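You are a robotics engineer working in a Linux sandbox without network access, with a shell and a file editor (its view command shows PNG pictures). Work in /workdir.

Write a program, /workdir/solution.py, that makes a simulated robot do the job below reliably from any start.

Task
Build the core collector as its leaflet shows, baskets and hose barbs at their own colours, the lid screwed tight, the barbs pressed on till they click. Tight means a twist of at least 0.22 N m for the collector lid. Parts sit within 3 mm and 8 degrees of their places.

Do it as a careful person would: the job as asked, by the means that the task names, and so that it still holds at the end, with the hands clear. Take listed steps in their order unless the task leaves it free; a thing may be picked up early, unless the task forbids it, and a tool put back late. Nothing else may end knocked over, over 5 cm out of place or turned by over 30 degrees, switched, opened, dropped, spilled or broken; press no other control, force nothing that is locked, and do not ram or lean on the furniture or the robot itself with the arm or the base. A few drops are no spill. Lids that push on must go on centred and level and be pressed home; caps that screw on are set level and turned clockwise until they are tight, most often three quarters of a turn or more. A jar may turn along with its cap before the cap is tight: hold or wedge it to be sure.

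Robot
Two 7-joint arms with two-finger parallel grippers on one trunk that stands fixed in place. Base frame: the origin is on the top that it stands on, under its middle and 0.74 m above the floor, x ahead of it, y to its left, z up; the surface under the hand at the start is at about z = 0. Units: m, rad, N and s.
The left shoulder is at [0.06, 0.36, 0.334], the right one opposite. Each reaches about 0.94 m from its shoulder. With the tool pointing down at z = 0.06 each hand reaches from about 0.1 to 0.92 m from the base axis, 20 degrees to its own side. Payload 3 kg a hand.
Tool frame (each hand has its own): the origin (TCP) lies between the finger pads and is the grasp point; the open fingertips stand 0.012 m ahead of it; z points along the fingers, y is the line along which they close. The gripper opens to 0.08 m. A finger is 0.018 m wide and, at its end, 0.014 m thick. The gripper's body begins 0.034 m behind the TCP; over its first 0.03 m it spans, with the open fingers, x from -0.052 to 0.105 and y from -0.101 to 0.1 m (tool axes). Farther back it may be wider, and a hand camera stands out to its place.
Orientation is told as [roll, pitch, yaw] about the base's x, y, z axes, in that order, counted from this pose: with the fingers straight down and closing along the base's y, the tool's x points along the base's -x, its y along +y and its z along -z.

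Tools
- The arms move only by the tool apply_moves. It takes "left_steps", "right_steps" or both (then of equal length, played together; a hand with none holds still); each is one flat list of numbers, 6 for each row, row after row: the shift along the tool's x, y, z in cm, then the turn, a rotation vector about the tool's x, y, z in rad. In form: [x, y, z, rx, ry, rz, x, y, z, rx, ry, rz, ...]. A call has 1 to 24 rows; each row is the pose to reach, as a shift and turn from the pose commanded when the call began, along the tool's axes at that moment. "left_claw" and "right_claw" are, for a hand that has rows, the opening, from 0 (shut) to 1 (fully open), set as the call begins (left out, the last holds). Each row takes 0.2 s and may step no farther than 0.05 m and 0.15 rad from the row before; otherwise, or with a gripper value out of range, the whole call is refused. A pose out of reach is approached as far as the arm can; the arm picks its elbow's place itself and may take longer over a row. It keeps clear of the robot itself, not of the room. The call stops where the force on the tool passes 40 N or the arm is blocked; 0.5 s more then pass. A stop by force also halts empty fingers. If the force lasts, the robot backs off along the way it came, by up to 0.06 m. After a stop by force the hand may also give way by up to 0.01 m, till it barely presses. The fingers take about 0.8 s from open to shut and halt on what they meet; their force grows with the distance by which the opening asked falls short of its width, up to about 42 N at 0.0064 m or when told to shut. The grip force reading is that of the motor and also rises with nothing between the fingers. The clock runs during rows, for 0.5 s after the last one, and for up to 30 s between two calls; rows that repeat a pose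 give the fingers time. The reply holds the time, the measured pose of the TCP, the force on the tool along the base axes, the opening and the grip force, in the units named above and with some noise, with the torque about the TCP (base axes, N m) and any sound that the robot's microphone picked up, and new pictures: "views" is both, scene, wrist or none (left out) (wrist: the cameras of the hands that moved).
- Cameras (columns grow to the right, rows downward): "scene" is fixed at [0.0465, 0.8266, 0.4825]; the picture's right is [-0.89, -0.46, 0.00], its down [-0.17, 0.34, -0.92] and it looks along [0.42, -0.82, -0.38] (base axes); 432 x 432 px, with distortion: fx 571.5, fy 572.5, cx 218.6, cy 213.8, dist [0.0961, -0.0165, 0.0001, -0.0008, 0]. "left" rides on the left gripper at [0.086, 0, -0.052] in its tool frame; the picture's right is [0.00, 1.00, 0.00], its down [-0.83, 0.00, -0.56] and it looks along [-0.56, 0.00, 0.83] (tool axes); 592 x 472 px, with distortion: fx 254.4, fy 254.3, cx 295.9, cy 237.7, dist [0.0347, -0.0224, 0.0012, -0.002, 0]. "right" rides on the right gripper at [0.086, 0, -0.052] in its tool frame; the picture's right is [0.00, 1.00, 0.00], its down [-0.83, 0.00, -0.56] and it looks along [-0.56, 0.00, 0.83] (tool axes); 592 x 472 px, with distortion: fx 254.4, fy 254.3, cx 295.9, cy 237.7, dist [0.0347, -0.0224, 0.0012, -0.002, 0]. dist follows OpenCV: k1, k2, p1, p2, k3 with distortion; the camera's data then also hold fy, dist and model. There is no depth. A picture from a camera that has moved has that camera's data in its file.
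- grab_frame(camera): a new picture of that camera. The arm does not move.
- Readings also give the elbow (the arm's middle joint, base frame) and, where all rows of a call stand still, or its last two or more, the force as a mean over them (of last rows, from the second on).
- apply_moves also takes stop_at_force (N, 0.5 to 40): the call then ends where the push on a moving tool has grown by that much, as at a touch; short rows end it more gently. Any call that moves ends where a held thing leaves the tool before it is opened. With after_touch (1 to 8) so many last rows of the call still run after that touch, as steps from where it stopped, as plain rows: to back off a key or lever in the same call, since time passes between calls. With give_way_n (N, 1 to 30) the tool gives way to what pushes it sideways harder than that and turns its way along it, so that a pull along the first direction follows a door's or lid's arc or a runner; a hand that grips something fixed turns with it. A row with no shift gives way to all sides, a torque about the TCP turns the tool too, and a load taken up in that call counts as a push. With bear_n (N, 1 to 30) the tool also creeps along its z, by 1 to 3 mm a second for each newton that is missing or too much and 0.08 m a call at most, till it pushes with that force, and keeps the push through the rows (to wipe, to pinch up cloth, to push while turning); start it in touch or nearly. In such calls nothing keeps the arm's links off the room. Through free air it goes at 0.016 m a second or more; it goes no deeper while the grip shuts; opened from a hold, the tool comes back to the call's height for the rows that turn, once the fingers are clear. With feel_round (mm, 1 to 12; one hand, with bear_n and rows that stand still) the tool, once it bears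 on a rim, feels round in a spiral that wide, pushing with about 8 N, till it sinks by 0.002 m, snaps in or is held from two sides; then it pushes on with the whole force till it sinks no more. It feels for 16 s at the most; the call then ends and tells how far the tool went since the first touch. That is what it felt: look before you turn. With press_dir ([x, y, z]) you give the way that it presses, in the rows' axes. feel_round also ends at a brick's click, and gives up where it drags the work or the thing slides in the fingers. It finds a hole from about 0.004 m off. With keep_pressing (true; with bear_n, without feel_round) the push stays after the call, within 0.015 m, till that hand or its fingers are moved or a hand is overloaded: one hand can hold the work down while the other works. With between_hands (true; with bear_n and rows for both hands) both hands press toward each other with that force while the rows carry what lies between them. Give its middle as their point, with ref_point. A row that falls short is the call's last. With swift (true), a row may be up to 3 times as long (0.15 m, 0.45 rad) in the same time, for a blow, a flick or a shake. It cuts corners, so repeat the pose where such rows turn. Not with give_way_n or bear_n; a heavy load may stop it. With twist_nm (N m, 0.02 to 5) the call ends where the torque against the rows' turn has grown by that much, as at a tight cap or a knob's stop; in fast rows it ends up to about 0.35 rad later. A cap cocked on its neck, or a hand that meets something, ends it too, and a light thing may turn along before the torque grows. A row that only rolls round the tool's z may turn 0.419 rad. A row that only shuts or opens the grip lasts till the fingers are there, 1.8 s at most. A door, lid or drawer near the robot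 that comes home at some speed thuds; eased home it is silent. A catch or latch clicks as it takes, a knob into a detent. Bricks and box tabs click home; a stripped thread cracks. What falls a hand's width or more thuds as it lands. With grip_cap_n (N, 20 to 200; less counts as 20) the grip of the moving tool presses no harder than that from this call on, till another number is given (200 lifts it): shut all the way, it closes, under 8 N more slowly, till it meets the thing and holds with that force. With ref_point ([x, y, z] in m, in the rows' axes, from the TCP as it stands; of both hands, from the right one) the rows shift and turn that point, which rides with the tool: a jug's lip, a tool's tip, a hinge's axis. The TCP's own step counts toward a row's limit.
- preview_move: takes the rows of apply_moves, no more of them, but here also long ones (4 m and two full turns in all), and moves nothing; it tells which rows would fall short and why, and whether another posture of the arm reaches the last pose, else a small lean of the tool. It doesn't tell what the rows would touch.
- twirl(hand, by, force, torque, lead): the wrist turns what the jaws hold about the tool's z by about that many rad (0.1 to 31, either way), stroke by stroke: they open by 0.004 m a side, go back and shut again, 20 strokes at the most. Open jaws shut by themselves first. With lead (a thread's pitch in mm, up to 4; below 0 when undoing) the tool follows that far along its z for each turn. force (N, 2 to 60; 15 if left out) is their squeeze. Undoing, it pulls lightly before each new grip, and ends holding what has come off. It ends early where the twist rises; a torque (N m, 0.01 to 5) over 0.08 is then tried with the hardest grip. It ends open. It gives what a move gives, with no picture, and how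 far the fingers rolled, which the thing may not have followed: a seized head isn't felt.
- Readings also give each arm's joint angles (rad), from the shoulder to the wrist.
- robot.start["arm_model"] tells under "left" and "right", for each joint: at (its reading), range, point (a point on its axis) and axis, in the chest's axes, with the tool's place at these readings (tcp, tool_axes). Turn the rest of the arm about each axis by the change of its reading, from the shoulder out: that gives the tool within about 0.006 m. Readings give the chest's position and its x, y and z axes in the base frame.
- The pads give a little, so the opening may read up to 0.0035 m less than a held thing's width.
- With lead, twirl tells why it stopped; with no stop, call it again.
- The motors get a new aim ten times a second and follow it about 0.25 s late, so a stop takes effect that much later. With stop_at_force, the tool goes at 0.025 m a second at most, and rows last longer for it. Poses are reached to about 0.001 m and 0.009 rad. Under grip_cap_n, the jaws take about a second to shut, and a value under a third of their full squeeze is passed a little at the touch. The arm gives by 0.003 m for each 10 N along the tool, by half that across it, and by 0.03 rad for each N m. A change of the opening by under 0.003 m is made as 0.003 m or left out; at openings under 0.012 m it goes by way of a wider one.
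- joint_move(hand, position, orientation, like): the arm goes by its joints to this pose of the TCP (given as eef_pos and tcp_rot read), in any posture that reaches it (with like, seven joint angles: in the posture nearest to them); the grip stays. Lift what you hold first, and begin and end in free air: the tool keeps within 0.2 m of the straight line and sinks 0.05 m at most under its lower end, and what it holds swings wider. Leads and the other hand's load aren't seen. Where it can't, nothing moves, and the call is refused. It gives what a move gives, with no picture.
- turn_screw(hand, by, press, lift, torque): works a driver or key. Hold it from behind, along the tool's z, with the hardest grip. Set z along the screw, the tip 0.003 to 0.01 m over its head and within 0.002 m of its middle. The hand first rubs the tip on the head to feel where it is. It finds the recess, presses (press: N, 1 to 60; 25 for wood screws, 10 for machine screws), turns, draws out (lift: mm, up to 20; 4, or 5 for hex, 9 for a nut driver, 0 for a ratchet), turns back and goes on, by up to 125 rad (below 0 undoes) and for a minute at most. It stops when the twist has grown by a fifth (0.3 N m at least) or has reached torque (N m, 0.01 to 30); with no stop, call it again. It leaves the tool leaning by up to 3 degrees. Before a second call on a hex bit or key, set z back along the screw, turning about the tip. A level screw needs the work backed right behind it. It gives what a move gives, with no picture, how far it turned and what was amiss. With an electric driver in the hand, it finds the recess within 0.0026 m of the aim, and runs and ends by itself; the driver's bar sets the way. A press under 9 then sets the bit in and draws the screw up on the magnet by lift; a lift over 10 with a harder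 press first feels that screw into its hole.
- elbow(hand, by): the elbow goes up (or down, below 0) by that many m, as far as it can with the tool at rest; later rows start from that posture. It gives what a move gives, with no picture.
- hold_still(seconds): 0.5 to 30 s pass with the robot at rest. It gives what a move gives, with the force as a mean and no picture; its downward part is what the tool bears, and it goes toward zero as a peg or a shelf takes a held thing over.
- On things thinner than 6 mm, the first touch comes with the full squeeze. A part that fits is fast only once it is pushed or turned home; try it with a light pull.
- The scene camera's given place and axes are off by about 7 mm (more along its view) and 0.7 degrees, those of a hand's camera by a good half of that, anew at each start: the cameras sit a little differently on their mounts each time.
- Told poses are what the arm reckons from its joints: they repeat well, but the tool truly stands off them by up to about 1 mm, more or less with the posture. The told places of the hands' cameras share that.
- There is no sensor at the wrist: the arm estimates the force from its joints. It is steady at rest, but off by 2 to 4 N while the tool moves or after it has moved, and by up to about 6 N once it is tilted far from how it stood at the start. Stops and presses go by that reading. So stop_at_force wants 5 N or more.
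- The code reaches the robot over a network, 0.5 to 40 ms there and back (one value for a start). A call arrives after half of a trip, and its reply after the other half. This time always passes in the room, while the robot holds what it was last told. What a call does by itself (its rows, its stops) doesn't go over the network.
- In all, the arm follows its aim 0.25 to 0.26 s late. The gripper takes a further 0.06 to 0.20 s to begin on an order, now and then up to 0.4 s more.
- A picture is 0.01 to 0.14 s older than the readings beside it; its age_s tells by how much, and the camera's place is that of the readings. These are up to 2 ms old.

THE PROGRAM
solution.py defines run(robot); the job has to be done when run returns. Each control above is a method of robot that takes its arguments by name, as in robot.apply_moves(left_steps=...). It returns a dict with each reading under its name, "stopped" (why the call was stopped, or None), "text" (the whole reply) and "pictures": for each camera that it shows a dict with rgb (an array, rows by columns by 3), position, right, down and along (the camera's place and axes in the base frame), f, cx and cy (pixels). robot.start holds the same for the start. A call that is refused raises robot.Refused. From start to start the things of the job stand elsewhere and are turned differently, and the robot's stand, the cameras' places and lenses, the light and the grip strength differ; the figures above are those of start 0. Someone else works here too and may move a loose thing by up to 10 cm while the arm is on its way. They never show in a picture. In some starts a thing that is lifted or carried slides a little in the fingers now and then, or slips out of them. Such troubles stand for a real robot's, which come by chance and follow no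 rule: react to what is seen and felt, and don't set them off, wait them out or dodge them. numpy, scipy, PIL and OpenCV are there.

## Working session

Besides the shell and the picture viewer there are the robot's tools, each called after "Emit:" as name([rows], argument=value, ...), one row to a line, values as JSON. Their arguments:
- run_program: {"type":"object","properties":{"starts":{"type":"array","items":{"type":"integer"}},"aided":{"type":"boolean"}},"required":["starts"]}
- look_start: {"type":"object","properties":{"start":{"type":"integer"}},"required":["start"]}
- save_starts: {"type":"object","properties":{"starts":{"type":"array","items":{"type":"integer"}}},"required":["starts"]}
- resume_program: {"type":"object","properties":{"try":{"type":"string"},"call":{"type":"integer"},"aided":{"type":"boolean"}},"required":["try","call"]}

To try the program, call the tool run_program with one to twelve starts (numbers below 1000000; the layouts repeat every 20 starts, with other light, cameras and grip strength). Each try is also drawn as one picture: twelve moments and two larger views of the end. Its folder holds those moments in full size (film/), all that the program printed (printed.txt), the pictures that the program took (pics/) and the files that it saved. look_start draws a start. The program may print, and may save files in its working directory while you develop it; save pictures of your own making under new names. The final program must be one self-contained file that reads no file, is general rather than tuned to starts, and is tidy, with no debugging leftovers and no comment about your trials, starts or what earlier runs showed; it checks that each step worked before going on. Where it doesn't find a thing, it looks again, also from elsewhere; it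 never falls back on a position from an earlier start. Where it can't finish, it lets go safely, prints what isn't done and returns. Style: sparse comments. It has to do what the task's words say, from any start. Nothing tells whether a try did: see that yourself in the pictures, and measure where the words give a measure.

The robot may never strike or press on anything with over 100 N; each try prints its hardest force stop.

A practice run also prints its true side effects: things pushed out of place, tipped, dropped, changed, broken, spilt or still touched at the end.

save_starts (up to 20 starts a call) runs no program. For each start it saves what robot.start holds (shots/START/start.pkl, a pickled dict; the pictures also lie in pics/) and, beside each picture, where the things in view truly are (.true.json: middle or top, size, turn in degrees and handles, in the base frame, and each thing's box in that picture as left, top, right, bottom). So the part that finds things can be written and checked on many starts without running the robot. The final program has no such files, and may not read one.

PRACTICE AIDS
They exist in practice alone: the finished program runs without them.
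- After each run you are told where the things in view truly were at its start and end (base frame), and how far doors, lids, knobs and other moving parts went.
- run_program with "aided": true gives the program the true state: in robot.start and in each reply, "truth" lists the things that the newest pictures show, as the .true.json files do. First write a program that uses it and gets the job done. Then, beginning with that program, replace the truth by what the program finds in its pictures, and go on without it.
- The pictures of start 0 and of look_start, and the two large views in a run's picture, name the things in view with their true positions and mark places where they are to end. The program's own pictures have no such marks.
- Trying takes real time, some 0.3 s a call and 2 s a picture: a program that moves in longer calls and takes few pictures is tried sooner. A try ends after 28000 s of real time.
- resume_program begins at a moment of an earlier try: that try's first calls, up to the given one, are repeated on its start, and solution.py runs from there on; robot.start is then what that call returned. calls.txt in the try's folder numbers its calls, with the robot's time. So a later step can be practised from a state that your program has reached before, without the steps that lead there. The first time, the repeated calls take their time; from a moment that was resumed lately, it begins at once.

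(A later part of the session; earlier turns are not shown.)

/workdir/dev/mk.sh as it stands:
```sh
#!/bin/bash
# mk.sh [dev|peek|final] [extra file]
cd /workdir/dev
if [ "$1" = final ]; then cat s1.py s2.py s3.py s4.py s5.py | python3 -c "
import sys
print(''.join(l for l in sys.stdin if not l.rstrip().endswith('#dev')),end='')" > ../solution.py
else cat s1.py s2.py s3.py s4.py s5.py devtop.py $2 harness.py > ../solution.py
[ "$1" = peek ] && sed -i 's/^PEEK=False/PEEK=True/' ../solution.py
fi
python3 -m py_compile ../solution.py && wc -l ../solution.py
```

Emit:
resume_program(try="040_start10210", call=524, aided=true)

```text
start 10210: the program ran to its end; ended at 814 s after 52 calls; force stops 0; side effects: none; picture: runs/043_start10210/film.png
truly, at the start (base frame, m): sieve disc middle [0.253, 0.202, 0.019], turned -123.0 degrees; basket carousel middle [0.415, 0.165, 0.02], turned -55.0 degrees; red core basket middle [0.39, -0.07, 0.031], turned -90.0 degrees; orange core basket middle [0.39, 0.05, 0.031], turned -90.0 degrees; yellow core basket middle [0.39, -0.15, 0.031], turned -90.0 degrees; green core basket middle [0.39, 0.01, 0.031], turned -90.0 degrees; blue core basket middle [0.362, -0.112, 0.031], turned 68.0 degrees; purple core basket middle [0.39, -0.03, 0.031], turned -90.0 degrees; seal ring middle [0.229, -0.244, 0.012], turned 0.0 degrees; collector lid middle [0.397, -0.266, 0.035], turned -99.0 degrees; vacuum hose barb middle [0.423, -0.046, 0.017], turned -175.0 degrees; probe hose barb middle [0.45, -0.08, 0.025], turned -90.0 degrees; yellow sorting bin middle [0.6, 0.345, 0.028], turned -90.0 degrees; core collector leaflet middle [0.62, -0.05, 0.133], turned -90.0 degrees; grey sorting bin middle [0.6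, -0.445, 0.028], turned -90.0 degrees; blue sorting bin middle [0.6, 0.5, 0.028], turned -90.0 degrees
truly, at the end (base frame, m): sieve disc middle [0.269, -0.049, 0.031], turned -123.0 degrees; basket carousel middle [0.27, -0.05, 0.054], turned -91.0 degrees; red core basket middle [0.27, -0.087, 0.047], turned -90.0 degrees; orange core basket middle [0.301, -0.068, 0.047], turned -91.0 degrees; yellow core basket middle [0.301, -0.032, 0.047], turned -45.0 degrees; green core basket middle [0.271, -0.014, 0.047], turned -45.0 degrees; blue core basket middle [0.239, -0.032, 0.047], turned 77.0 degrees; purple core basket middle [0.239, -0.068, 0.047], turned -116.0 degrees; seal ring middle [0.27, -0.049, 0.042], turned 16.0 degrees; collector lid middle [0.27, -0.05, 0.073], turned -77.0 degrees; vacuum hose barb middle [0.28, -0.095, 0.099], turned 41.0 degrees; probe hose barb middle [0.259, -0.005, 0.099], turned -77.0 degrees; collector cup middle [0.27, -0.05, 0.038], turned -90.0 degrees; core collector board middle [0.345, -0.05, 0.009], turned -90.0 degrees; core collector leaflet middle [0.62, -0.05, 0.133], turned -90.0 degrees; teal sorting bin middle [0.6, -0.6, 0.028], turned -90.0 degrees
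open cw +0.04 +0.05 +0.08 +0.09(w-69.5 L-90 C-90)
open ccw +0.08 +0.08 +0.08 +0.09(w-67.5 L-90 C-90)
left 0.031 [1.  0.4 1. ]
shut ccw -0.05 -0.39 -0.27 -0.21(w-66.0 L-89 C-90) -0.09 -0.17 +0.02 +0.12(w-63.5 L-86 C-90) +0.07 +0.12 +0.04 +0.04(w-62.1 L-85 C-90) +0.09 +0.11 +0.09 +0.10(w-60.0 L-83 C-90) +0.10 +0.11 +0.05 +0.11(w-58.0 L-81 C-90) +0.11 +0.11 +0.05 -0.02(w-56.5 L-79 C-90) -0.02 +0.01 +0.03 -0.03(w-54.2 L-77 C-90)
```

```bash
cd /workdir/dev; ./mk.sh final; cmp ../solution.py final_b.py && echo "final restored"; grep -v "apply_moves$" ../runs/040_start11227/calls.txt | head; ls ../runs/040_start11227/film; ls ../runs/040_start11227/pics | grep png | head -48 | tr '\n' ' '
```

```text
1523 ../solution.py
final restored
453 722.0 s joint_move
00_0s.png
01_37s.png
02_80s.png
03_108s.png
04_156s.png
05_217s.png
06_299s.png
07_413s.png
08_571s.png
09_669s.png
10_787s.png
11_888s.png
000_left.png 000_right.png 000_scene.png 003_left.png 004_right.png 010_left.png 012_left.png 015_left.png 017_left.png 027_right.png 030_right.png 033_right.png 035_right.png 040_right.png 043_right.png 055_right.png 059_right.png 073_right.png 078_right.png 083_right.png 085_right.png 102_left.png 103_right.png 108_right.png 111_right.png 121_right.png 125_right.png 135_right.png 139_right.png 147_left.png 149_left.png 158_left.png 161_left.png 171_left.png 176_left.png 180_left.png 182_left.png 191_left.png 195_left.png 204_left.png 209_left.png 213_left.png 215_left.png 224_left.png 227_left.png 236_left.png 240_left.png 244_left.png 
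```

View /workdir/runs/040_start11227/film.png

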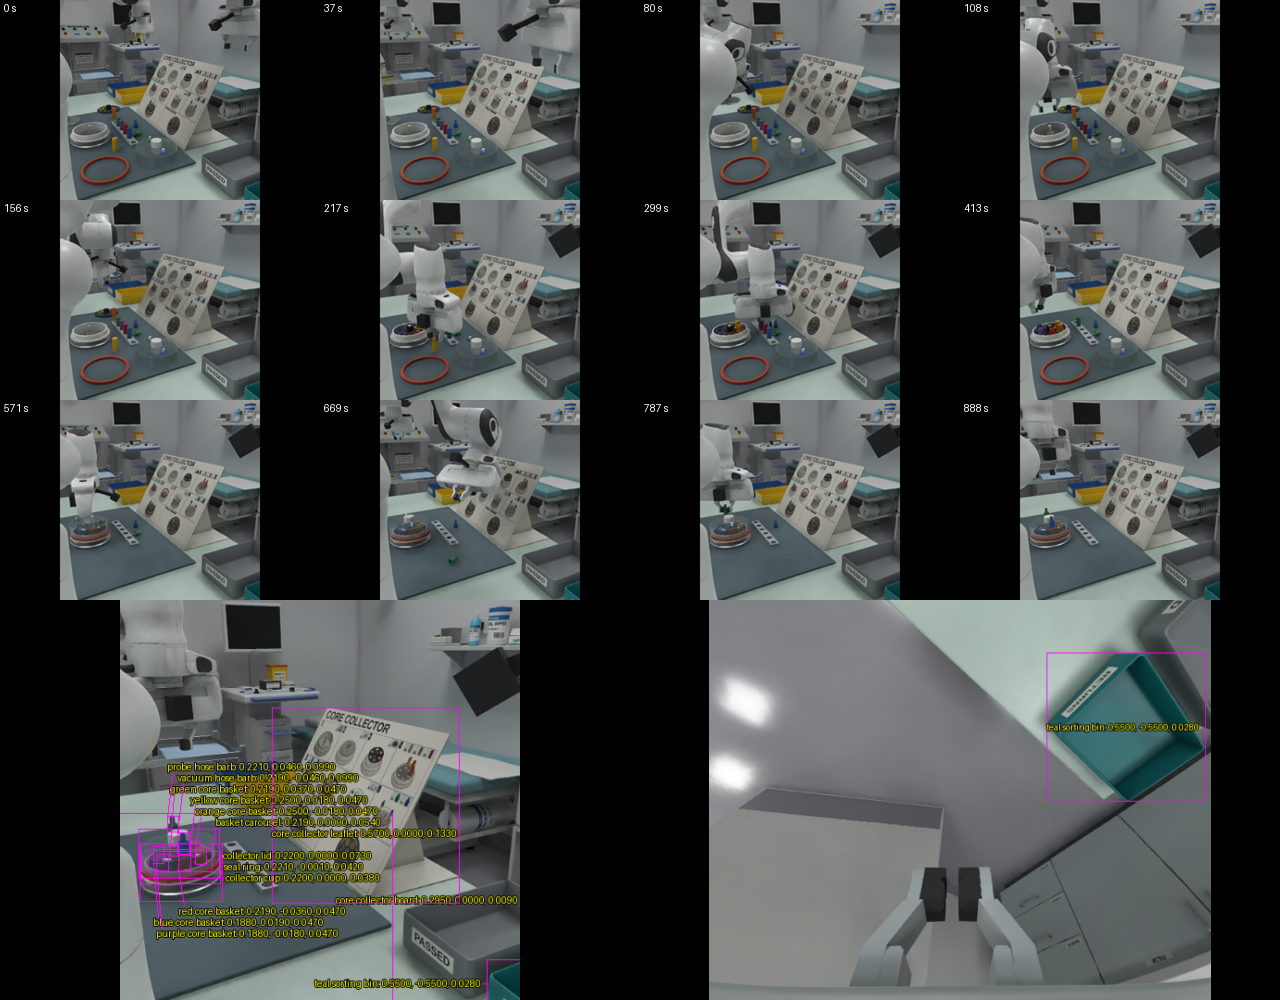

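Emit:
run_program(starts=[13000,14021,15042,16063,17084,18106,19129,20151,21167,22187], aided=false)

```text
start 13000: the program ran to its end; ended at 932 s after 613 calls; force stops 1, the hardest at 40 N; side effects: none; picture: runs/044_start13000/film.png
truly, at the start (base frame, m): sieve disc middle [0.255, 0.175, 0.019], turned 149.0 degrees; basket carousel middle [0.42, 0.304, 0.018], turned -71.0 degrees; red core basket middle [0.39, -0.02, 0.031], turned -90.0 degrees; orange core basket middle [0.43, 0.125, 0.031], turned -114.0 degrees; yellow core basket middle [0.347, -0.115, 0.031], turned -74.0 degrees; green core basket middle [0.39, 0.06, 0.031], turned -90.0 degrees; blue core basket middle [0.39, -0.06, 0.031], turned -90.0 degrees; purple core basket middle [0.39, 0.02, 0.031], turned -90.0 degrees; seal ring middle [0.265, -0.205, 0.012], turned -90.0 degrees; collector lid middle [0.434, -0.242, 0.035], turned -94.0 degrees; vacuum hose barb middle [0.455, 0.057, 0.017], turned 159.0 degrees; probe hose barb middle [0.466, -0.05, 0.017], turned -19.0 degrees; core collector leaflet middle [0.62, 0.0, 0.133], turned -90.0 degrees; yellow sorting bin middle [0.6, 0.395, 0.028], turned -90.0 degrees; grey sorting bin middle [0.6, -0.395, 0.028], turned -90.0 degrees; blue sorting bin middle [0.6, 0.55, 0.028], turned -90.0 degrees
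truly, at the end (base frame, m): sieve disc middle [0.27, 0.0, 0.031], turned 142.0 degrees; basket carousel middle [0.27, -0.001, 0.054], turned -91.0 degrees; red core basket middle [0.269, -0.036, 0.047], turned -90.0 degrees; orange core basket middle [0.301, -0.019, 0.047], turned -115.0 degrees; yellow core basket middle [0.302, 0.017, 0.047], turned -73.0 degrees; green core basket middle [0.271, 0.035, 0.047], turned -90.0 degrees; blue core basket middle [0.239, 0.018, 0.047], turned -90.0 degrees; purple core basket middle [0.239, -0.017, 0.047], turned -135.0 degrees; seal ring middle [0.269, -0.001, 0.042], turned -91.0 degrees; collector lid middle [0.27, 0.0, 0.073], turned -91.0 degrees; vacuum hose barb middle [0.269, -0.046, 0.099], turned 31.0 degrees; probe hose barb middle [0.271, 0.046, 0.099], turned -30.0 degrees; collector cup middle [0.27, 0.0, 0.038], turned -90.0 degrees; core collector board middle [0.345, 0.0, 0.009], turned -90.0 degrees; core collector leaflet middle [0.62, 0.0, 0.133], turned -90.0 degrees; blue sorting bin middle [0.6, 0.55, 0.028], turned -90.0 degrees
green barb: the part has slipped out.
green barb: it does not click.
blue barb: the fingers did not close on it.
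The collector is built.

start 14021: the program ran to its end; ended at 691 s after 477 calls; force stops 0; side effects: none; picture: runs/044_start14021/film.png
truly, at the start (base frame, m): sieve disc middle [0.242, 0.153, 0.019], turned 157.0 degrees; basket carousel middle [0.407, 0.237, 0.02], turned -82.0 degrees; red core basket middle [0.39, -0.02, 0.031], turned -90.0 degrees; orange core basket middle [0.422, 0.107, 0.031], turned 47.0 degrees; yellow core basket middle [0.433, -0.114, 0.031], turned -132.0 degrees; green core basket middle [0.39, 0.06, 0.031], turned -90.0 degrees; blue core basket middle [0.39, -0.06, 0.031], turned -90.0 degrees; purple core basket middle [0.39, 0.02, 0.031], turned -90.0 degrees; seal ring middle [0.265, -0.205, 0.012], turned -90.0 degrees; collector lid middle [0.425, -0.205, 0.035], turned -90.0 degrees; vacuum hose barb middle [0.45, 0.03, 0.025], turned -90.0 degrees; probe hose barb middle [0.45, -0.03, 0.025], turned -90.0 degrees; yellow sorting bin middle [0.6, 0.395, 0.028], turned -90.0 degrees; core collector leaflet middle [0.62, 0.0, 0.133], turned -90.0 degrees; blue sorting bin middle [0.6, 0.55, 0.028], turned -90.0 degrees; grey sorting bin middle [0.6, -0.395, 0.028], turned -90.0 degrees
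truly, at the end (base frame, m): sieve disc middle [0.27, 0.0, 0.031], turned 157.0 degrees; basket carousel middle [0.27, -0.001, 0.054], turned -91.0 degrees; red core basket middle [0.27, -0.036, 0.047], turned -90.0 degrees; orange core basket middle [0.301, -0.018, 0.047], turned 47.0 degrees; yellow core basket middle [0.302, 0.017, 0.047], turned -177.0 degrees; green core basket middle [0.27, 0.035, 0.047], turned -90.0 degrees; blue core basket middle [0.24, 0.018, 0.047], turned -90.0 degrees; purple core basket middle [0.239, -0.017, 0.047], turned -135.0 degrees; seal ring middle [0.27, -0.001, 0.042], turned -91.0 degrees; collector lid middle [0.27, 0.0, 0.073], turned -91.0 degrees; vacuum hose barb middle [0.269, -0.046, 0.099], turned -91.0 degrees; probe hose barb middle [0.271, 0.046, 0.099], turned -91.0 degrees; collector cup middle [0.27, 0.0, 0.038], turned -90.0 degrees; core collector board middle [0.345, 0.0, 0.009], turned -90.0 degrees; core collector leaflet middle [0.62, 0.0, 0.133], turned -90.0 degrees; blue sorting bin middle [0.6, 0.55, 0.028], turned -90.0 degrees
The collector is built.

start 15042: the program ran to its end; ended at 983 s after 621 calls; force stops 0; side effects: none; picture: runs/044_start15042/film.png
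truly, at the start (base frame, m): sieve disc middle [0.239, 0.217, 0.019], turned -111.0 degrees; basket carousel middle [0.405, 0.299, 0.018], turned 38.0 degrees; red core basket middle [0.39, -0.02, 0.031], turned -90.0 degrees; orange core basket middle [0.385, 0.165, 0.031], turned -116.0 degrees; yellow core basket middle [0.32, -0.092, 0.031], turned 162.0 degrees; green core basket middle [0.39, 0.06, 0.031], turned -90.0 degrees; blue core basket middle [0.39, -0.06, 0.031], turned -90.0 degrees; purple core basket middle [0.39, 0.02, 0.031], turned -90.0 degrees; seal ring middle [0.265, -0.205, 0.012], turned -90.0 degrees; collector lid middle [0.432, -0.173, 0.035], turned 180.0 degrees; vacuum hose barb middle [0.429, 0.016, 0.016], turned -65.0 degrees; probe hose barb middle [0.455, -0.053, 0.016], turned -146.0 degrees; core collector leaflet middle [0.62, 0.0, 0.133], turned -90.0 degrees; yellow sorting bin middle [0.6, 0.395, 0.028], turned -90.0 degrees; blue sorting bin middle [0.6, 0.55, 0.028], turned -90.0 degrees; grey sorting bin middle [0.6, -0.395, 0.028], turned -90.0 degrees
truly, at the end (base frame, m): sieve disc middle [0.269, 0.0, 0.031], turned -97.0 degrees; basket carousel middle [0.27, 0.0, 0.054], turned -89.0 degrees; red core basket middle [0.271, -0.035, 0.047], turned -90.0 degrees; orange core basket middle [0.301, -0.017, 0.047], turned -115.0 degrees; yellow core basket middle [0.301, 0.019, 0.047], turned 102.0 degrees; green core basket middle [0.27, 0.036, 0.047], turned -90.0 degrees; blue core basket middle [0.239, 0.018, 0.047], turned -90.0 degrees; purple core basket middle [0.239, -0.018, 0.047], turned -135.0 degrees; seal ring middle [0.27, 0.0, 0.042], turned -90.0 degrees; collector lid middle [0.27, 0.0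, 0.073], turned -91.0 degrees; vacuum hose barb middle [0.269, -0.046, 0.099], turned 28.0 degrees; probe hose barb middle [0.271, 0.046, 0.099], turned -119.0 degrees; collector cup middle [0.27, 0.0, 0.038], turned -90.0 degrees; core collector board middle [0.345, 0.0, 0.009], turned -90.0 degrees; core collector leaflet middle [0.62, 0.0, 0.133], turned -90.0 degrees; blue sorting bin middle [0.6, 0.55, 0.028], turned -90.0 degrees
sieve: the part has slipped out.
green barb: the part has slipped out.
The collector is built.

start 16063: the program ran to its end; ended at 678 s after 474 calls; force stops 0; side effects: none; picture: runs/044_start16063/film.png
truly, at the start (base frame, m): sieve disc middle [0.259, 0.178, 0.019], turned -66.0 degrees; basket carousel middle [0.415, 0.215, 0.02], turned -55.0 degrees; red core basket middle [0.39, -0.02, 0.031], turned -90.0 degrees; orange core basket middle [0.39, 0.1, 0.031], turned -90.0 degrees; yellow core basket middle [0.433, -0.105, 0.031], turned 97.0 degrees; green core basket middle [0.39, 0.06, 0.031], turned -90.0 degrees; blue core basket middle [0.39, -0.06, 0.031], turned -90.0 degrees; purple core basket middle [0.39, 0.02, 0.031], turned -90.0 degrees; seal ring middle [0.27, -0.168, 0.012], turned -102.0 degrees; collector lid middle [0.425, -0.205, 0.035], turned -90.0 degrees; vacuum hose barb middle [0.45, 0.03, 0.025], turned -90.0 degrees; probe hose barb middle [0.45, -0.03, 0.025], turned -90.0 degrees; grey sorting bin middle [0.6, -0.395, 0.028], turned -90.0 degrees; core collector leaflet middle [0.62, 0.0, 0.133], turned -90.0 degrees; yellow sorting bin middle [0.6, 0.395, 0.028], turned -90.0 degrees; teal sorting bin middle [0.6, -0.55, 0.028], turned -90.0 degrees
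truly, at the end (base frame, m): sieve disc middle [0.27, 0.0, 0.031], turned -67.0 degrees; basket carousel middle [0.27, -0.001, 0.054], turned -90.0 degrees; red core basket middle [0.27, -0.036, 0.047], turned -90.0 degrees; orange core basket middle [0.301, -0.019, 0.047], turned -91.0 degrees; yellow core basket middle [0.301, 0.017, 0.047], turned 82.0 degrees; green core basket middle [0.27, 0.035, 0.047], turned -90.0 degrees; blue core basket middle [0.239, 0.017, 0.047], turned -90.0 degrees; purple core basket middle [0.239, -0.018, 0.047], turned -136.0 degrees; seal ring middle [0.27, 0.0, 0.042], turned -88.0 degrees; collector lid middle [0.27, 0.0, 0.073], turned -93.0 degrees; vacuum hose barb middle [0.268, -0.046, 0.099], turned -92.0 degrees; probe hose barb middle [0.272, 0.046, 0.099], turned -92.0 degrees; collector cup middle [0.27, 0.0, 0.038], turned -90.0 degrees; core collector board middle [0.345, 0.0, 0.009], turned -90.0 degrees; core collector leaflet middle [0.62, 0.0, 0.133], turned -90.0 degrees; blue sorting bin middle [0.6, 0.55, 0.028], turned -90.0 degrees
The collector is built.

start 17084: the program ran to its end; ended at 809 s after 538 calls; force stops 0; side effects: none; picture: runs/044_start17084/film.png
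truly, at the start (base frame, m): sieve disc middle [0.184, 0.257, 0.019], turned -179.0 degrees; basket carousel middle [0.415, 0.215, 0.02], turned -55.0 degrees; red core basket middle [0.39, -0.02, 0.031], turned -90.0 degrees; orange core basket middle [0.431, 0.113, 0.031], turned -54.0 degrees; yellow core basket middle [0.337, -0.105, 0.031], turned -106.0 degrees; green core basket middle [0.39, 0.06, 0.031], turned -90.0 degrees; blue core basket middle [0.39, -0.06, 0.031], turned -90.0 degrees; purple core basket middle [0.39, 0.02, 0.031], turned -90.0 degrees; seal ring middle [0.265, -0.205, 0.012], turned -90.0 degrees; collector lid middle [0.425, -0.205, 0.035], turned -90.0 degrees; vacuum hose barb middle [0.45, 0.03, 0.025], turned -90.0 degrees; probe hose barb middle [0.453, -0.005, 0.017], turned -43.0 degrees; core collector leaflet middle [0.62, 0.0, 0.133], turned -90.0 degrees; yellow sorting bin middle [0.6, 0.395, 0.028], turned -90.0 degrees; blue sorting bin middle [0.6, 0.55, 0.028], turned -90.0 degrees; grey sorting bin middle [0.6, -0.395, 0.028], turned -90.0 degrees
truly, at the end (base frame, m): sieve disc middle [0.271, 0.0, 0.031], turned 179.0 degrees; basket carousel middle [0.27, 0.0, 0.054], turned -90.0 degrees; red core basket middle [0.27, -0.036, 0.047], turned -90.0 degrees; orange core basket middle [0.301, -0.019, 0.047], turned -55.0 degrees; yellow core basket middle [0.302, 0.017, 0.047], turned -106.0 degrees; green core basket middle [0.27, 0.035, 0.047], turned -90.0 degrees; blue core basket middle [0.24, 0.018, 0.047], turned -90.0 degrees; purple core basket middle [0.239, -0.017, 0.047], turned -134.0 degrees; seal ring middle [0.271, 0.001, 0.042], turned -90.0 degrees; collector lid middle [0.27, 0.0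, 0.073], turned -91.0 degrees; vacuum hose barb middle [0.269, -0.046, 0.099], turned -92.0 degrees; probe hose barb middle [0.271, 0.046, 0.099], turned 60.0 degrees; collector cup middle [0.27, 0.0, 0.038], turned -90.0 degrees; core collector board middle [0.345, 0.0, 0.009], turned -90.0 degrees; core collector leaflet middle [0.62, 0.0, 0.133], turned -90.0 degrees; blue sorting bin middle [0.6, 0.55, 0.028], turned -90.0 degrees
The collector is built.

start 18106: the program ran to its end; ended at 868 s after 573 calls; force stops 0; side effects: none; picture: runs/044_start18106/film.png
truly, at the start (base frame, m): sieve disc middle [0.231, 0.207, 0.019], turned -176.0 degrees; basket carousel middle [0.398, 0.275, 0.02], turned -162.0 degrees; red core basket middle [0.39, 0.03, 0.031], turned -90.0 degrees; orange core basket middle [0.351, 0.159, 0.031], turned 85.0 degrees; yellow core basket middle [0.283, -0.062, 0.031], turned -96.0 degrees; green core basket middle [0.39, 0.11, 0.031], turned -90.0 degrees; blue core basket middle [0.39, -0.01, 0.031], turned -90.0 degrees; purple core basket middle [0.39, 0.07, 0.031], turned -90.0 degrees; seal ring middle [0.25, -0.25, 0.011], turned 83.0 degrees; collector lid middle [0.425, -0.155, 0.035], turned -90.0 degrees; vacuum hose barb middle [0.455, 0.108, 0.017], turned 160.0 degrees; probe hose barb middle [0.431, 0.048, 0.017], turned 171.0 degrees; grey sorting bin middle [0.6, -0.345, 0.028], turned -90.0 degrees; yellow sorting bin middle [0.6, 0.445, 0.028], turned -90.0 degrees; core collector leaflet middle [0.62, 0.05, 0.133], turned -90.0 degrees; teal sorting bin middle [0.6, -0.5, 0.028], turned -90.0 degrees
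truly, at the end (base frame, m): sieve disc middle [0.27, 0.05, 0.031], turned -176.0 degrees; basket carousel middle [0.27, 0.05, 0.054], turned -91.0 degrees; red core basket middle [0.27, 0.014, 0.047], turned -90.0 degrees; orange core basket middle [0.302, 0.032, 0.047], turned 85.0 degrees; yellow core basket middle [0.301, 0.068, 0.047], turned -109.0 degrees; green core basket middle [0.271, 0.086, 0.047], turned -90.0 degrees; blue core basket middle [0.239, 0.069, 0.047], turned -90.0 degrees; purple core basket middle [0.239, 0.032, 0.047], turned -135.0 degrees; seal ring middle [0.27, 0.05, 0.042], turned 82.0 degrees; collector lid middle [0.27, 0.05, 0.073], turned -92.0 degrees; vacuum hose barb middle [0.269, 0.004, 0.099], turned 74.0 degrees; probe hose barb middle [0.271, 0.096, 0.099], turned -63.0 degrees; collector cup middle [0.27, 0.05, 0.038], turned -90.0 degrees; core collector board middle [0.345, 0.05, 0.009], turned -90.0 degrees; core collector leaflet middle [0.62, 0.05, 0.133], turned -90.0 degrees; blue sorting bin middle [0.6, 0.6, 0.028], turned -90.0 degrees
blue barb: the part has slipped out.
The collector is built.

start 19129: the program ran to its end; ended at 723 s after 519 calls; force stops 0; side effects: none; picture: runs/044_start19129/film.png
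truly, at the start (base frame, m): sieve disc middle [0.259, 0.244, 0.019], turned -74.0 degrees; basket carousel middle [0.408, 0.308, 0.02], turned -9.0 degrees; red core basket middle [0.39, 0.03, 0.031], turned -90.0 degrees; orange core basket middle [0.366, 0.123, 0.031], turned -122.0 degrees; yellow core basket middle [0.428, -0.038, 0.031], turned 114.0 degrees; green core basket middle [0.416, 0.11, 0.031], turned 91.0 degrees; blue core basket middle [0.39, -0.01, 0.031], turned -90.0 degrees; purple core basket middle [0.39, 0.07, 0.031], turned -90.0 degrees; seal ring middle [0.25, -0.112, 0.012], turned 176.0 degrees; collector lid middle [0.438, -0.145, 0.035], turned -179.0 degrees; vacuum hose barb middle [0.45, 0.08, 0.025], turned -90.0 degrees; probe hose barb middle [0.45, 0.041, 0.017], turned 69.0 degrees; core collector leaflet middle [0.62, 0.05, 0.133], turned -90.0 degrees; yellow sorting bin middle [0.6, 0.445, 0.028], turned -90.0 degrees; blue sorting bin middle [0.6, 0.6, 0.028], turned -90.0 degrees; grey sorting bin middle [0.6, -0.345, 0.028], turned -90.0 degrees
truly, at the end (base frame, m): sieve disc middle [0.27, 0.05, 0.031], turned -75.0 degrees; basket carousel middle [0.27, 0.05, 0.054], turned -91.0 degrees; red core basket middle [0.269, 0.014, 0.047], turned -90.0 degrees; orange core basket middle [0.301, 0.032, 0.047], turned -122.0 degrees; yellow core basket middle [0.301, 0.067, 0.047], turned 129.0 degrees; green core basket middle [0.27, 0.086, 0.047], turned 118.0 degrees; blue core basket middle [0.239, 0.068, 0.047], turned -90.0 degrees; purple core basket middle [0.238, 0.032, 0.047], turned -90.0 degrees; seal ring middle [0.27, 0.05, 0.042], turned -170.0 degrees; collector lid middle [0.27, 0.05, 0.073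], turned -92.0 degrees; vacuum hose barb middle [0.268, 0.004, 0.099], turned -91.0 degrees; probe hose barb middle [0.271, 0.096, 0.099], turned -70.0 degrees; collector cup middle [0.27, 0.05, 0.038], turned -90.0 degrees; core collector board middle [0.345, 0.05, 0.009], turned -90.0 degrees; core collector leaflet middle [0.62, 0.05, 0.133], turned -90.0 degrees; blue sorting bin middle [0.6, 0.6, 0.028], turned -90.0 degrees
The collector is built.

start 20151: the program ran to its end; ended at 706 s after 479 calls; force stops 0; side effects: none; picture: runs/044_start20151/film.png
truly, at the start (base frame, m): sieve disc middle [0.257, 0.334, 0.019], turned 2.0 degrees; basket carousel middle [0.448, 0.268, 0.02], turned -89.0 degrees; red core basket middle [0.39, 0.03, 0.031], turned -90.0 degrees; orange core basket middle [0.284, 0.169, 0.031], turned 38.0 degrees; yellow core basket middle [0.309, -0.063, 0.031], turned -51.0 degrees; green core basket middle [0.39, 0.11, 0.031], turned -90.0 degrees; blue core basket middle [0.39, -0.01, 0.031], turned -90.0 degrees; purple core basket middle [0.39, 0.07, 0.031], turned -90.0 degrees; seal ring middle [0.265, -0.155, 0.012], turned -90.0 degrees; collector lid middle [0.425, -0.155, 0.035], turned -90.0 degrees; vacuum hose barb middle [0.45, 0.08, 0.025], turned -90.0 degrees; probe hose barb middle [0.45, 0.02, 0.025], turned -90.0 degrees; core collector leaflet middle [0.62, 0.05, 0.133], turned -90.0 degrees; yellow sorting bin middle [0.6, 0.445, 0.028], turned -90.0 degrees; blue sorting bin middle [0.6, 0.6, 0.028], turned -90.0 degrees; core collector board middle [0.345, 0.05, 0.009], turned -90.0 degrees
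truly, at the end (base frame, m): sieve disc middle [0.27, 0.049, 0.031], turned 1.0 degrees; basket carousel middle [0.27, 0.05, 0.054], turned -91.0 degrees; red core basket middle [0.268, 0.014, 0.047], turned -90.0 degrees; orange core basket middle [0.3, 0.03, 0.047], turned 40.0 degrees; yellow core basket middle [0.302, 0.067, 0.047], turned -51.0 degrees; green core basket middle [0.27, 0.085, 0.047], turned -90.0 degrees; blue core basket middle [0.239, 0.068, 0.047], turned -90.0 degrees; purple core basket middle [0.238, 0.033, 0.047], turned -135.0 degrees; seal ring middle [0.27, 0.05, 0.042], turned -74.0 degrees; collector lid middle [0.27, 0.05, 0.073], turned -91.0 degrees; vacuum hose barb middle [0.269, 0.004, 0.099], turned -91.0 degrees; probe hose barb middle [0.271, 0.096, 0.099], turned -91.0 degrees; collector cup middle [0.27, 0.05, 0.038], turned -90.0 degrees; core collector board middle [0.345, 0.05, 0.009], turned -90.0 degrees; core collector leaflet middle [0.62, 0.05, 0.133], turned -90.0 degrees; blue sorting bin middle [0.6, 0.6, 0.028], turned -90.0 degrees
The collector is built.

start 21167: the program ran to its end; ended at 875 s after 567 calls; force stops 0; side effects: none; picture: runs/044_start21167/film.png
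truly, at the start (base frame, m): basket carousel middle [0.364, 0.286, 0.02], turned 26.0 degrees; red core basket middle [0.34, -0.02, 0.031], turned -90.0 degrees; orange core basket middle [0.356, 0.17, 0.031], turned -157.0 degrees; yellow core basket middle [0.272, -0.113, 0.031], turned 127.0 degrees; green core basket middle [0.34, 0.06, 0.031], turned -90.0 degrees; blue core basket middle [0.34, -0.06, 0.031], turned -90.0 degrees; purple core basket middle [0.34, 0.02, 0.031], turned -90.0 degrees; seal ring middle [0.215, -0.205, 0.012], turned -90.0 degrees; collector lid middle [0.375, -0.205, 0.035], turned -90.0 degrees; vacuum hose barb middle [0.4, 0.03, 0.025], turned -90.0 degrees; probe hose barb middle [0.372, -0.046, 0.017], turned -163.0 degrees; yellow sorting bin middle [0.55, 0.395, 0.028], turned -90.0 degrees; grey sorting bin middle [0.55, -0.395, 0.028], turned -90.0 degrees; core collector leaflet middle [0.57, 0.0, 0.133], turned -90.0 degrees; blue sorting bin middle [0.55, 0.55, 0.028], turned -90.0 degrees; teal sorting bin middle [0.55, -0.55, 0.028], turned -90.0 degrees
truly, at the end (base frame, m): sieve disc middle [0.22, 0.004, 0.031], turned 8.0 degrees; basket carousel middle [0.22, 0.005, 0.054], turned -91.0 degrees; red core basket middle [0.22, -0.032, 0.047], turned -91.0 degrees; orange core basket middle [0.251, -0.014, 0.047], turned -128.0 degrees; yellow core basket middle [0.252, 0.022, 0.047], turned 126.0 degrees; green core basket middle [0.221, 0.041, 0.047], turned -91.0 degrees; blue core basket middle [0.189, 0.023, 0.047], turned -106.0 degrees; purple core basket middle [0.189, -0.013, 0.047], turned -47.0 degrees; seal ring middle [0.22, 0.004, 0.042], turned -136.0 degrees; collector lid middle [0.22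, 0.004, 0.073], turned -93.0 degrees; vacuum hose barb middle [0.218, -0.042, 0.099], turned -92.0 degrees; probe hose barb middle [0.223, 0.05, 0.099], turned -28.0 degrees; collector cup middle [0.22, 0.004, 0.038], turned -91.0 degrees; core collector board middle [0.295, 0.0, 0.009], turned -90.0 degrees; core collector leaflet middle [0.57, 0.0, 0.133], turned -90.0 degrees; blue sorting bin middle [0.55, 0.55, 0.028], turned -90.0 degrees
The collector is built.

start 22187: the program ran to its end; ended at 763 s after 522 calls; force stops 0; side effects: none; picture: runs/044_start22187/film.png
truly, at the start (base frame, m): sieve disc middle [0.172, 0.229, 0.019], turned -5.0 degrees; basket carousel middle [0.364, 0.286, 0.02], turned 26.0 degrees; red core basket middle [0.34, -0.02, 0.031], turned -90.0 degrees; orange core basket middle [0.356, 0.17, 0.031], turned -157.0 degrees; yellow core basket middle [0.272, -0.113, 0.031], turned 127.0 degrees; green core basket middle [0.34, 0.06, 0.031], turned -90.0 degrees; blue core basket middle [0.34, -0.06, 0.031], turned -90.0 degrees; purple core basket middle [0.34, 0.02, 0.031], turned -90.0 degrees; seal ring middle [0.215, -0.205, 0.012], turned -90.0 degrees; collector lid middle [0.375, -0.205, 0.035], turned -90.0 degrees; vacuum hose barb middle [0.4, 0.03, 0.025], turned -90.0 degrees; probe hose barb middle [0.372, -0.046, 0.017], turned -163.0 degrees; core collector leaflet middle [0.57, 0.0, 0.133], turned -90.0 degrees; yellow sorting bin middle [0.55, 0.395, 0.028], turned -90.0 degrees; grey sorting bin middle [0.55, -0.395, 0.028], turned -90.0 degrees; core collector board middle [0.295, 0.0, 0.009], turned -90.0 degrees
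truly, at the end (base frame, m): sieve disc middle [0.22, 0.0, 0.031], turned 9.0 degrees; basket carousel middle [0.22, 0.0, 0.054], turned -90.0 degrees; red core basket middle [0.22, -0.036, 0.047], turned -90.0 degrees; orange core basket middle [0.251, -0.018, 0.047], turned -127.0 degrees; yellow core basket middle [0.251, 0.018, 0.047], turned 127.0 degrees; green core basket middle [0.22, 0.036, 0.047], turned -90.0 degrees; blue core basket middle [0.188, 0.018, 0.047], turned -105.0 degrees; purple core basket middle [0.189, -0.018, 0.047], turned -90.0 degrees; seal ring middle [0.22, 0.0, 0.042], turned -134.0 degrees; collector lid middle [0.22, 0.0, 0.073], turned -92.0 degrees; vacuum hose barb middle [0.218, -0.046, 0.099], turned -91.0 degrees; probe hose barb middle [0.221, 0.046, 0.099], turned -33.0 degrees; collector cup middle [0.22, 0.0, 0.038], turned -90.0 degrees; core collector board middle [0.295, 0.0, 0.009], turned -90.0 degrees; core collector leaflet middle [0.57, 0.0, 0.133], turned -90.0 degrees; blue sorting bin middle [0.55, 0.55, 0.028], turned -90.0 degrees
The collector is built.
```

```bash
cd /workdir; cmp solution.py dev/final_b.py && echo final; for s in 13000 21167; do echo $s: $(ls runs/044_start$s/pics | grep png | tail -46 | tr '\n' ' '); grep -v "apply_moves$" runs/044_start$s/calls.txt; done
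```

```text
final
13000: 281_right.png 290_right.png 293_right.png 303_right.png 307_right.png 315_left.png 317_left.png 328_left.png 331_left.png 342_left.png 347_left.png 353_right.png 355_right.png 366_right.png 369_right.png 415_right.png 417_right.png 420_right.png 422_right.png 436_left.png 437_right.png 441_left.png 443_left.png 461_left.png 463_left.png 481_left.png 483_left.png 491_left.png 494_left.png 535_left.png 537_left.png 540_left.png 542_left.png 553_left.png 554_right.png 559_right.png 561_right.png 581_left.png 583_left.png 604_right.png 606_right.png 616_right.png 619_right.png 639_right.png 641_right.png 649_right.png
591 901.7 s joint_move
21167: 229_left.png 237_left.png 241_left.png 250_left.png 255_left.png 259_left.png 261_left.png 270_left.png 273_left.png 282_left.png 287_left.png 291_left.png 293_left.png 302_left.png 305_left.png 314_left.png 319_left.png 323_left.png 325_left.png 334_left.png 338_left.png 348_left.png 352_left.png 357_left.png 359_left.png 369_left.png 373_left.png 473_left.png 475_left.png 479_left.png 481_left.png 501_right.png 503_right.png 521_right.png 523_right.png 533_right.png 536_right.png 558_right.png 560_right.png 563_right.png 565_right.png 573_right.png 576_right.png 598_right.png 600_right.png 602_right.png
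```

View /workdir/runs/044_start13000/film.png

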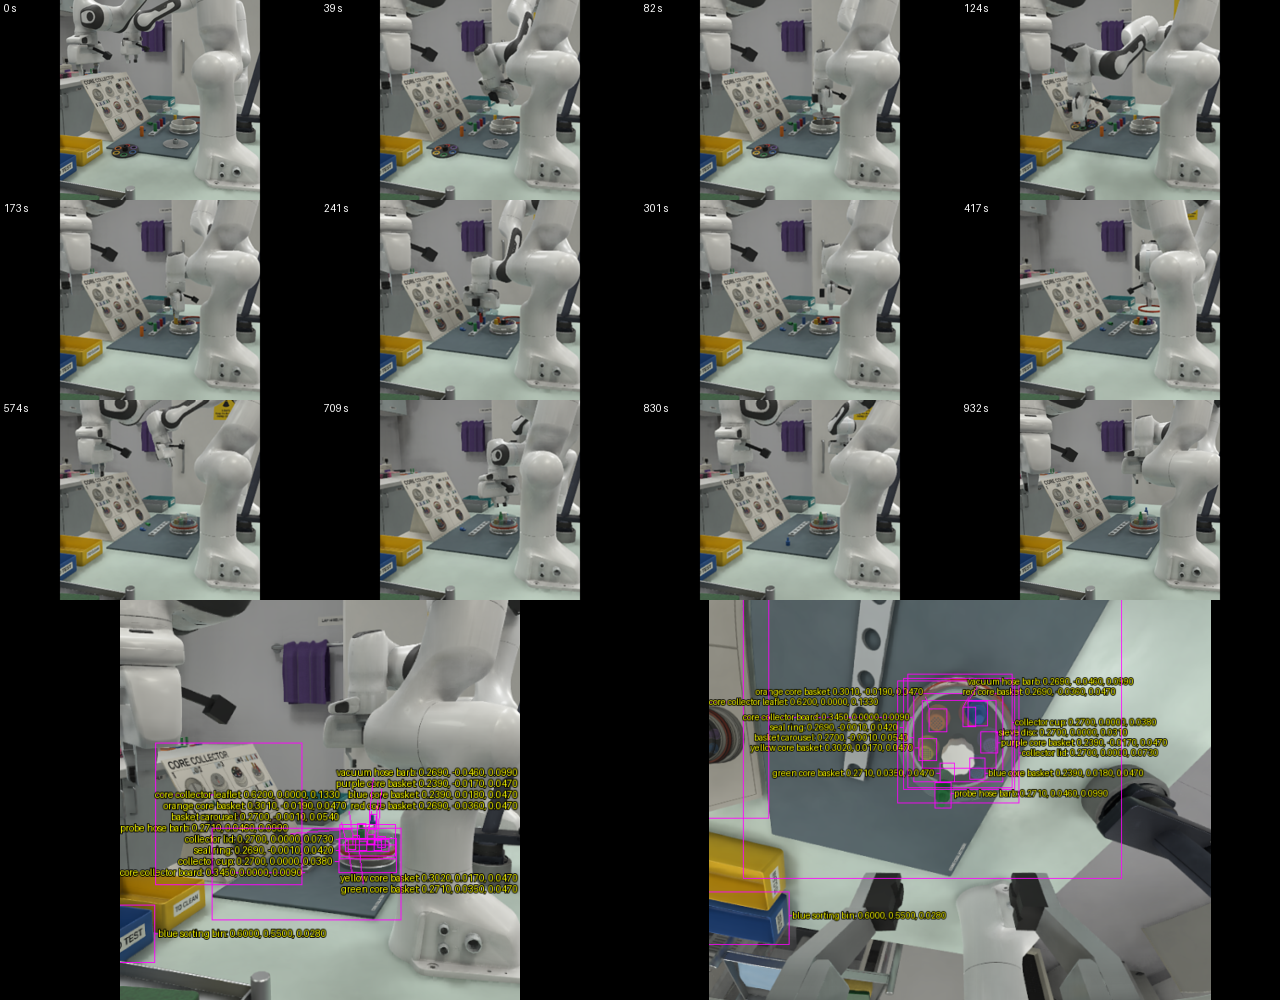

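View /workdir/runs/044_start21167/film.png

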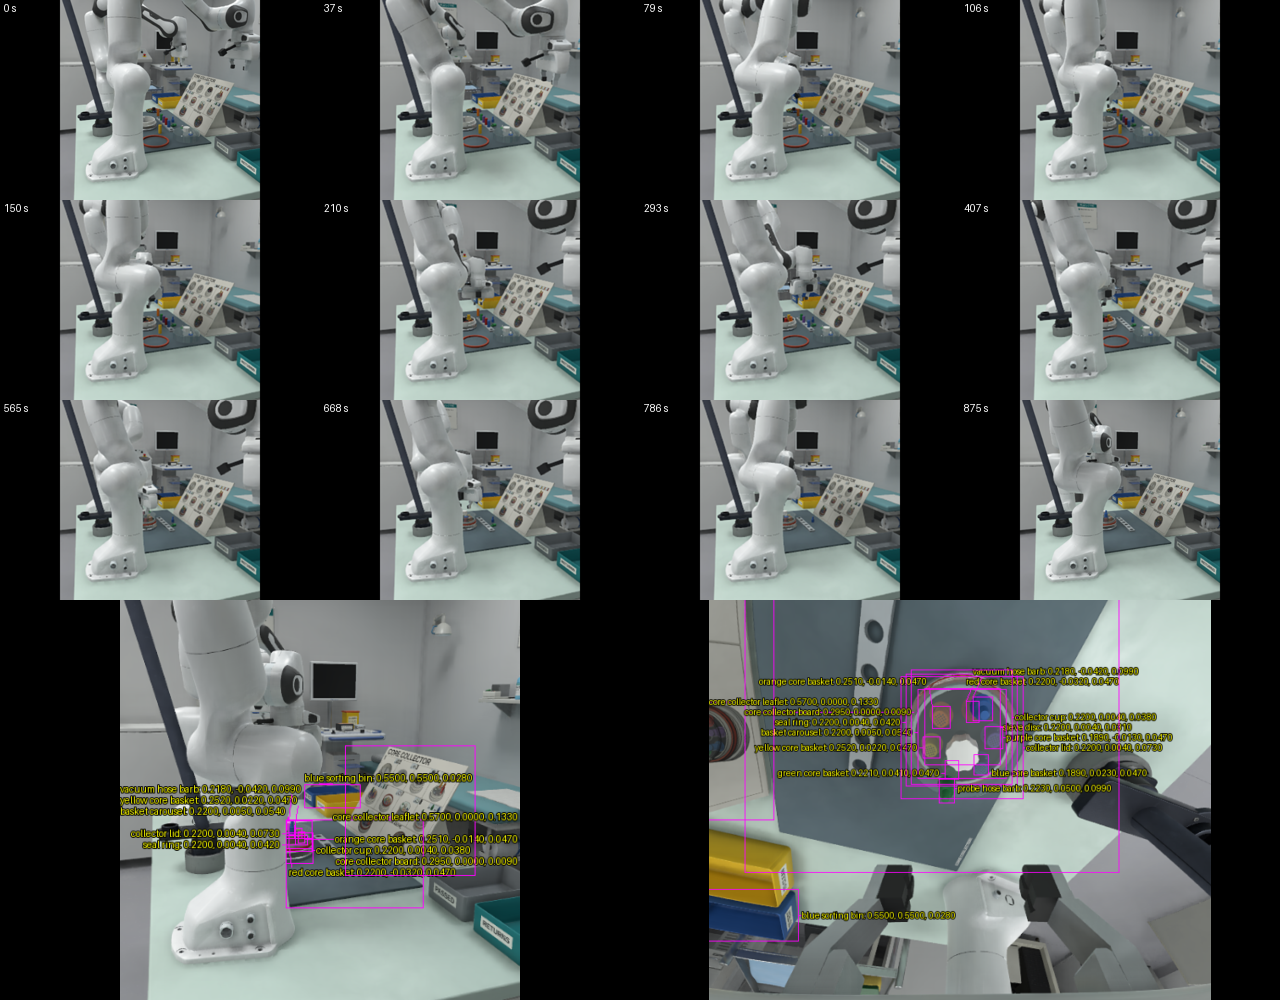

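```bash
cd /workdir/dev; ./mk.sh dev; cat scr.py; python3 - <<'EOF'
import re
for s,a,b in (('044_start21167',335,445),('044_start13000',462,505),('040_start11227',360,412)):
    t=[float(l.split()[1]) for l in open(f'/workdir/runs/{s}/calls.txt') if l[0].isdigit()]
    print(s,' '.join(f'{i+1}:{t[i]-t[i-1]:.1f}' for i in range(a,b)))
EOF
```

```text
1620 ../solution.py
import re,sys
# compact listing of the lid phase
for run in sys.argv[1:]:
    L=open(f'/workdir/runs/{run}/log.txt').read().splitlines(); print('==',run)
    on=not any('# entry lid' in l for l in L)
    for l in L:
        if '# entry lid' in l: on=True
        if on and 'done lid' in l: break
        if not on: continue
        m=re.match(r'(\d+) t(\S+) apply_moves (\w)\w+ rows(\d+) (\{.*?\}) p(\[.*?\]) r(\[.*?\]) F(\[.*?\]) M(\[.*?\]) w(\S+) g(\S+)',l)
        if m:
            p=[round(x*1e3,1) for x in eval(m[6])]; o=eval(m[5]); k='stroke' if 'twist_nm' in o else 'sink' if 'stop_at_force' in o else ('grip%.1f'%(80*[v for a,v in o.items() if 'claw' in a][0])) if any('claw' in a for a in o) else 'move'
            if k!='move': print(m[1],m[2],k,m[4],p,'y%.2f'%eval(m[7])[2],m[8].replace(' ',''),'w%.1f'%(float(m[10])*1e3),'g'+m[11])
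        elif 'stopped in' in l: print('    >',re.search(r'stopped in (row \d+).*?: (.{0,50})',l).groups())
        elif '# true' in l: print('    ',l.strip()[7:])
044_start21167 336:0.9 337:1.6 338:0.7 339:0.7 340:1.7 341:1.1 342:1.1 343:0.7 344:0.7 345:2.0 346:6.2 347:1.9 348:0.7 349:0.7 350:2.5 351:5.4 352:1.1 353:0.8 354:0.7 355:1.7 356:5.7 357:1.1 358:2.5 359:0.7 360:2.0 361:6.5 362:1.5 363:0.7 364:0.7 365:1.9 366:2.1 367:1.3 368:0.7 369:0.7 370:1.5 371:8.6 372:1.5 373:0.7 374:0.7 375:2.4 376:4.5 377:1.2 378:2.5 379:0.7 380:2.2 381:5.3 382:1.1 383:0.7 384:0.8 385:1.9 386:5.3 387:1.1 388:0.7 389:0.8 390:2.3 391:5.3 392:2.1 393:0.7 394:0.7 395:2.5 396:6.9 397:1.1 398:2.5 399:0.7 400:1.7 401:7.4 402:1.5 403:0.7 404:0.7 405:1.5 406:6.6 407:1.5 408:0.7 409:0.7 410:2.1 411:5.3 412:1.6 413:2.5 414:0.7 415:1.5 416:4.1 417:1.1 418:0.8 419:0.7 420:1.9 421:0.9 422:1.1 423:1.7 424:0.7 425:0.7 426:2.6 427:0.7 428:1.7 429:4.9 430:0.8 431:1.3 432:0.7 433:1.0 434:3.5 435:1.5 436:1.1 437:1.7 438:1.3 439:5.1 440:1.4 441:2.3 442:2.3 443:1.1 444:1.5 445:1.6
044_start13000 463:0.7 464:0.7 465:0.7 466:0.7 467:0.8 468:0.7 469:1.9 470:1.1 471:1.1 472:0.7 473:0.7 474:1.4 475:3.0 476:1.4 477:0.7 478:0.7 479:0.7 480:0.7 481:1.9 482:1.4 483:0.9 484:0.7 485:0.7 486:2.6 487:0.7 488:1.5 489:3.3 490:0.7 491:1.4 492:0.7 493:1.0 494:3.3 495:1.7 496:1.3 497:1.2 498:3.9 499:0.9 500:1.7 501:2.7 502:1.7 503:0.7 504:1.5 505:3.4
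040_start11227 361:1.1 362:3.1 363:0.8 364:1.5 365:5.3 366:1.0 367:1.5 368:3.1 369:0.8 370:1.7 371:6.9 372:0.8 373:1.5 374:3.1 375:0.8 376:1.9 377:1.1 378:1.1 379:0.8 380:0.7 381:1.5 382:3.5 383:1.1 384:0.8 385:0.7 386:1.5 387:0.9 388:1.2 389:1.7 390:0.7 391:0.8 392:2.5 393:0.7 394:2.1 395:4.7 396:0.7 397:1.4 398:0.7 399:1.0 400:3.4 401:1.7 402:1.1 403:1.7 404:1.4 405:5.1 406:1.3 407:2.2 408:2.3 409:1.1 410:1.6 411:1.6 412:5.0
```

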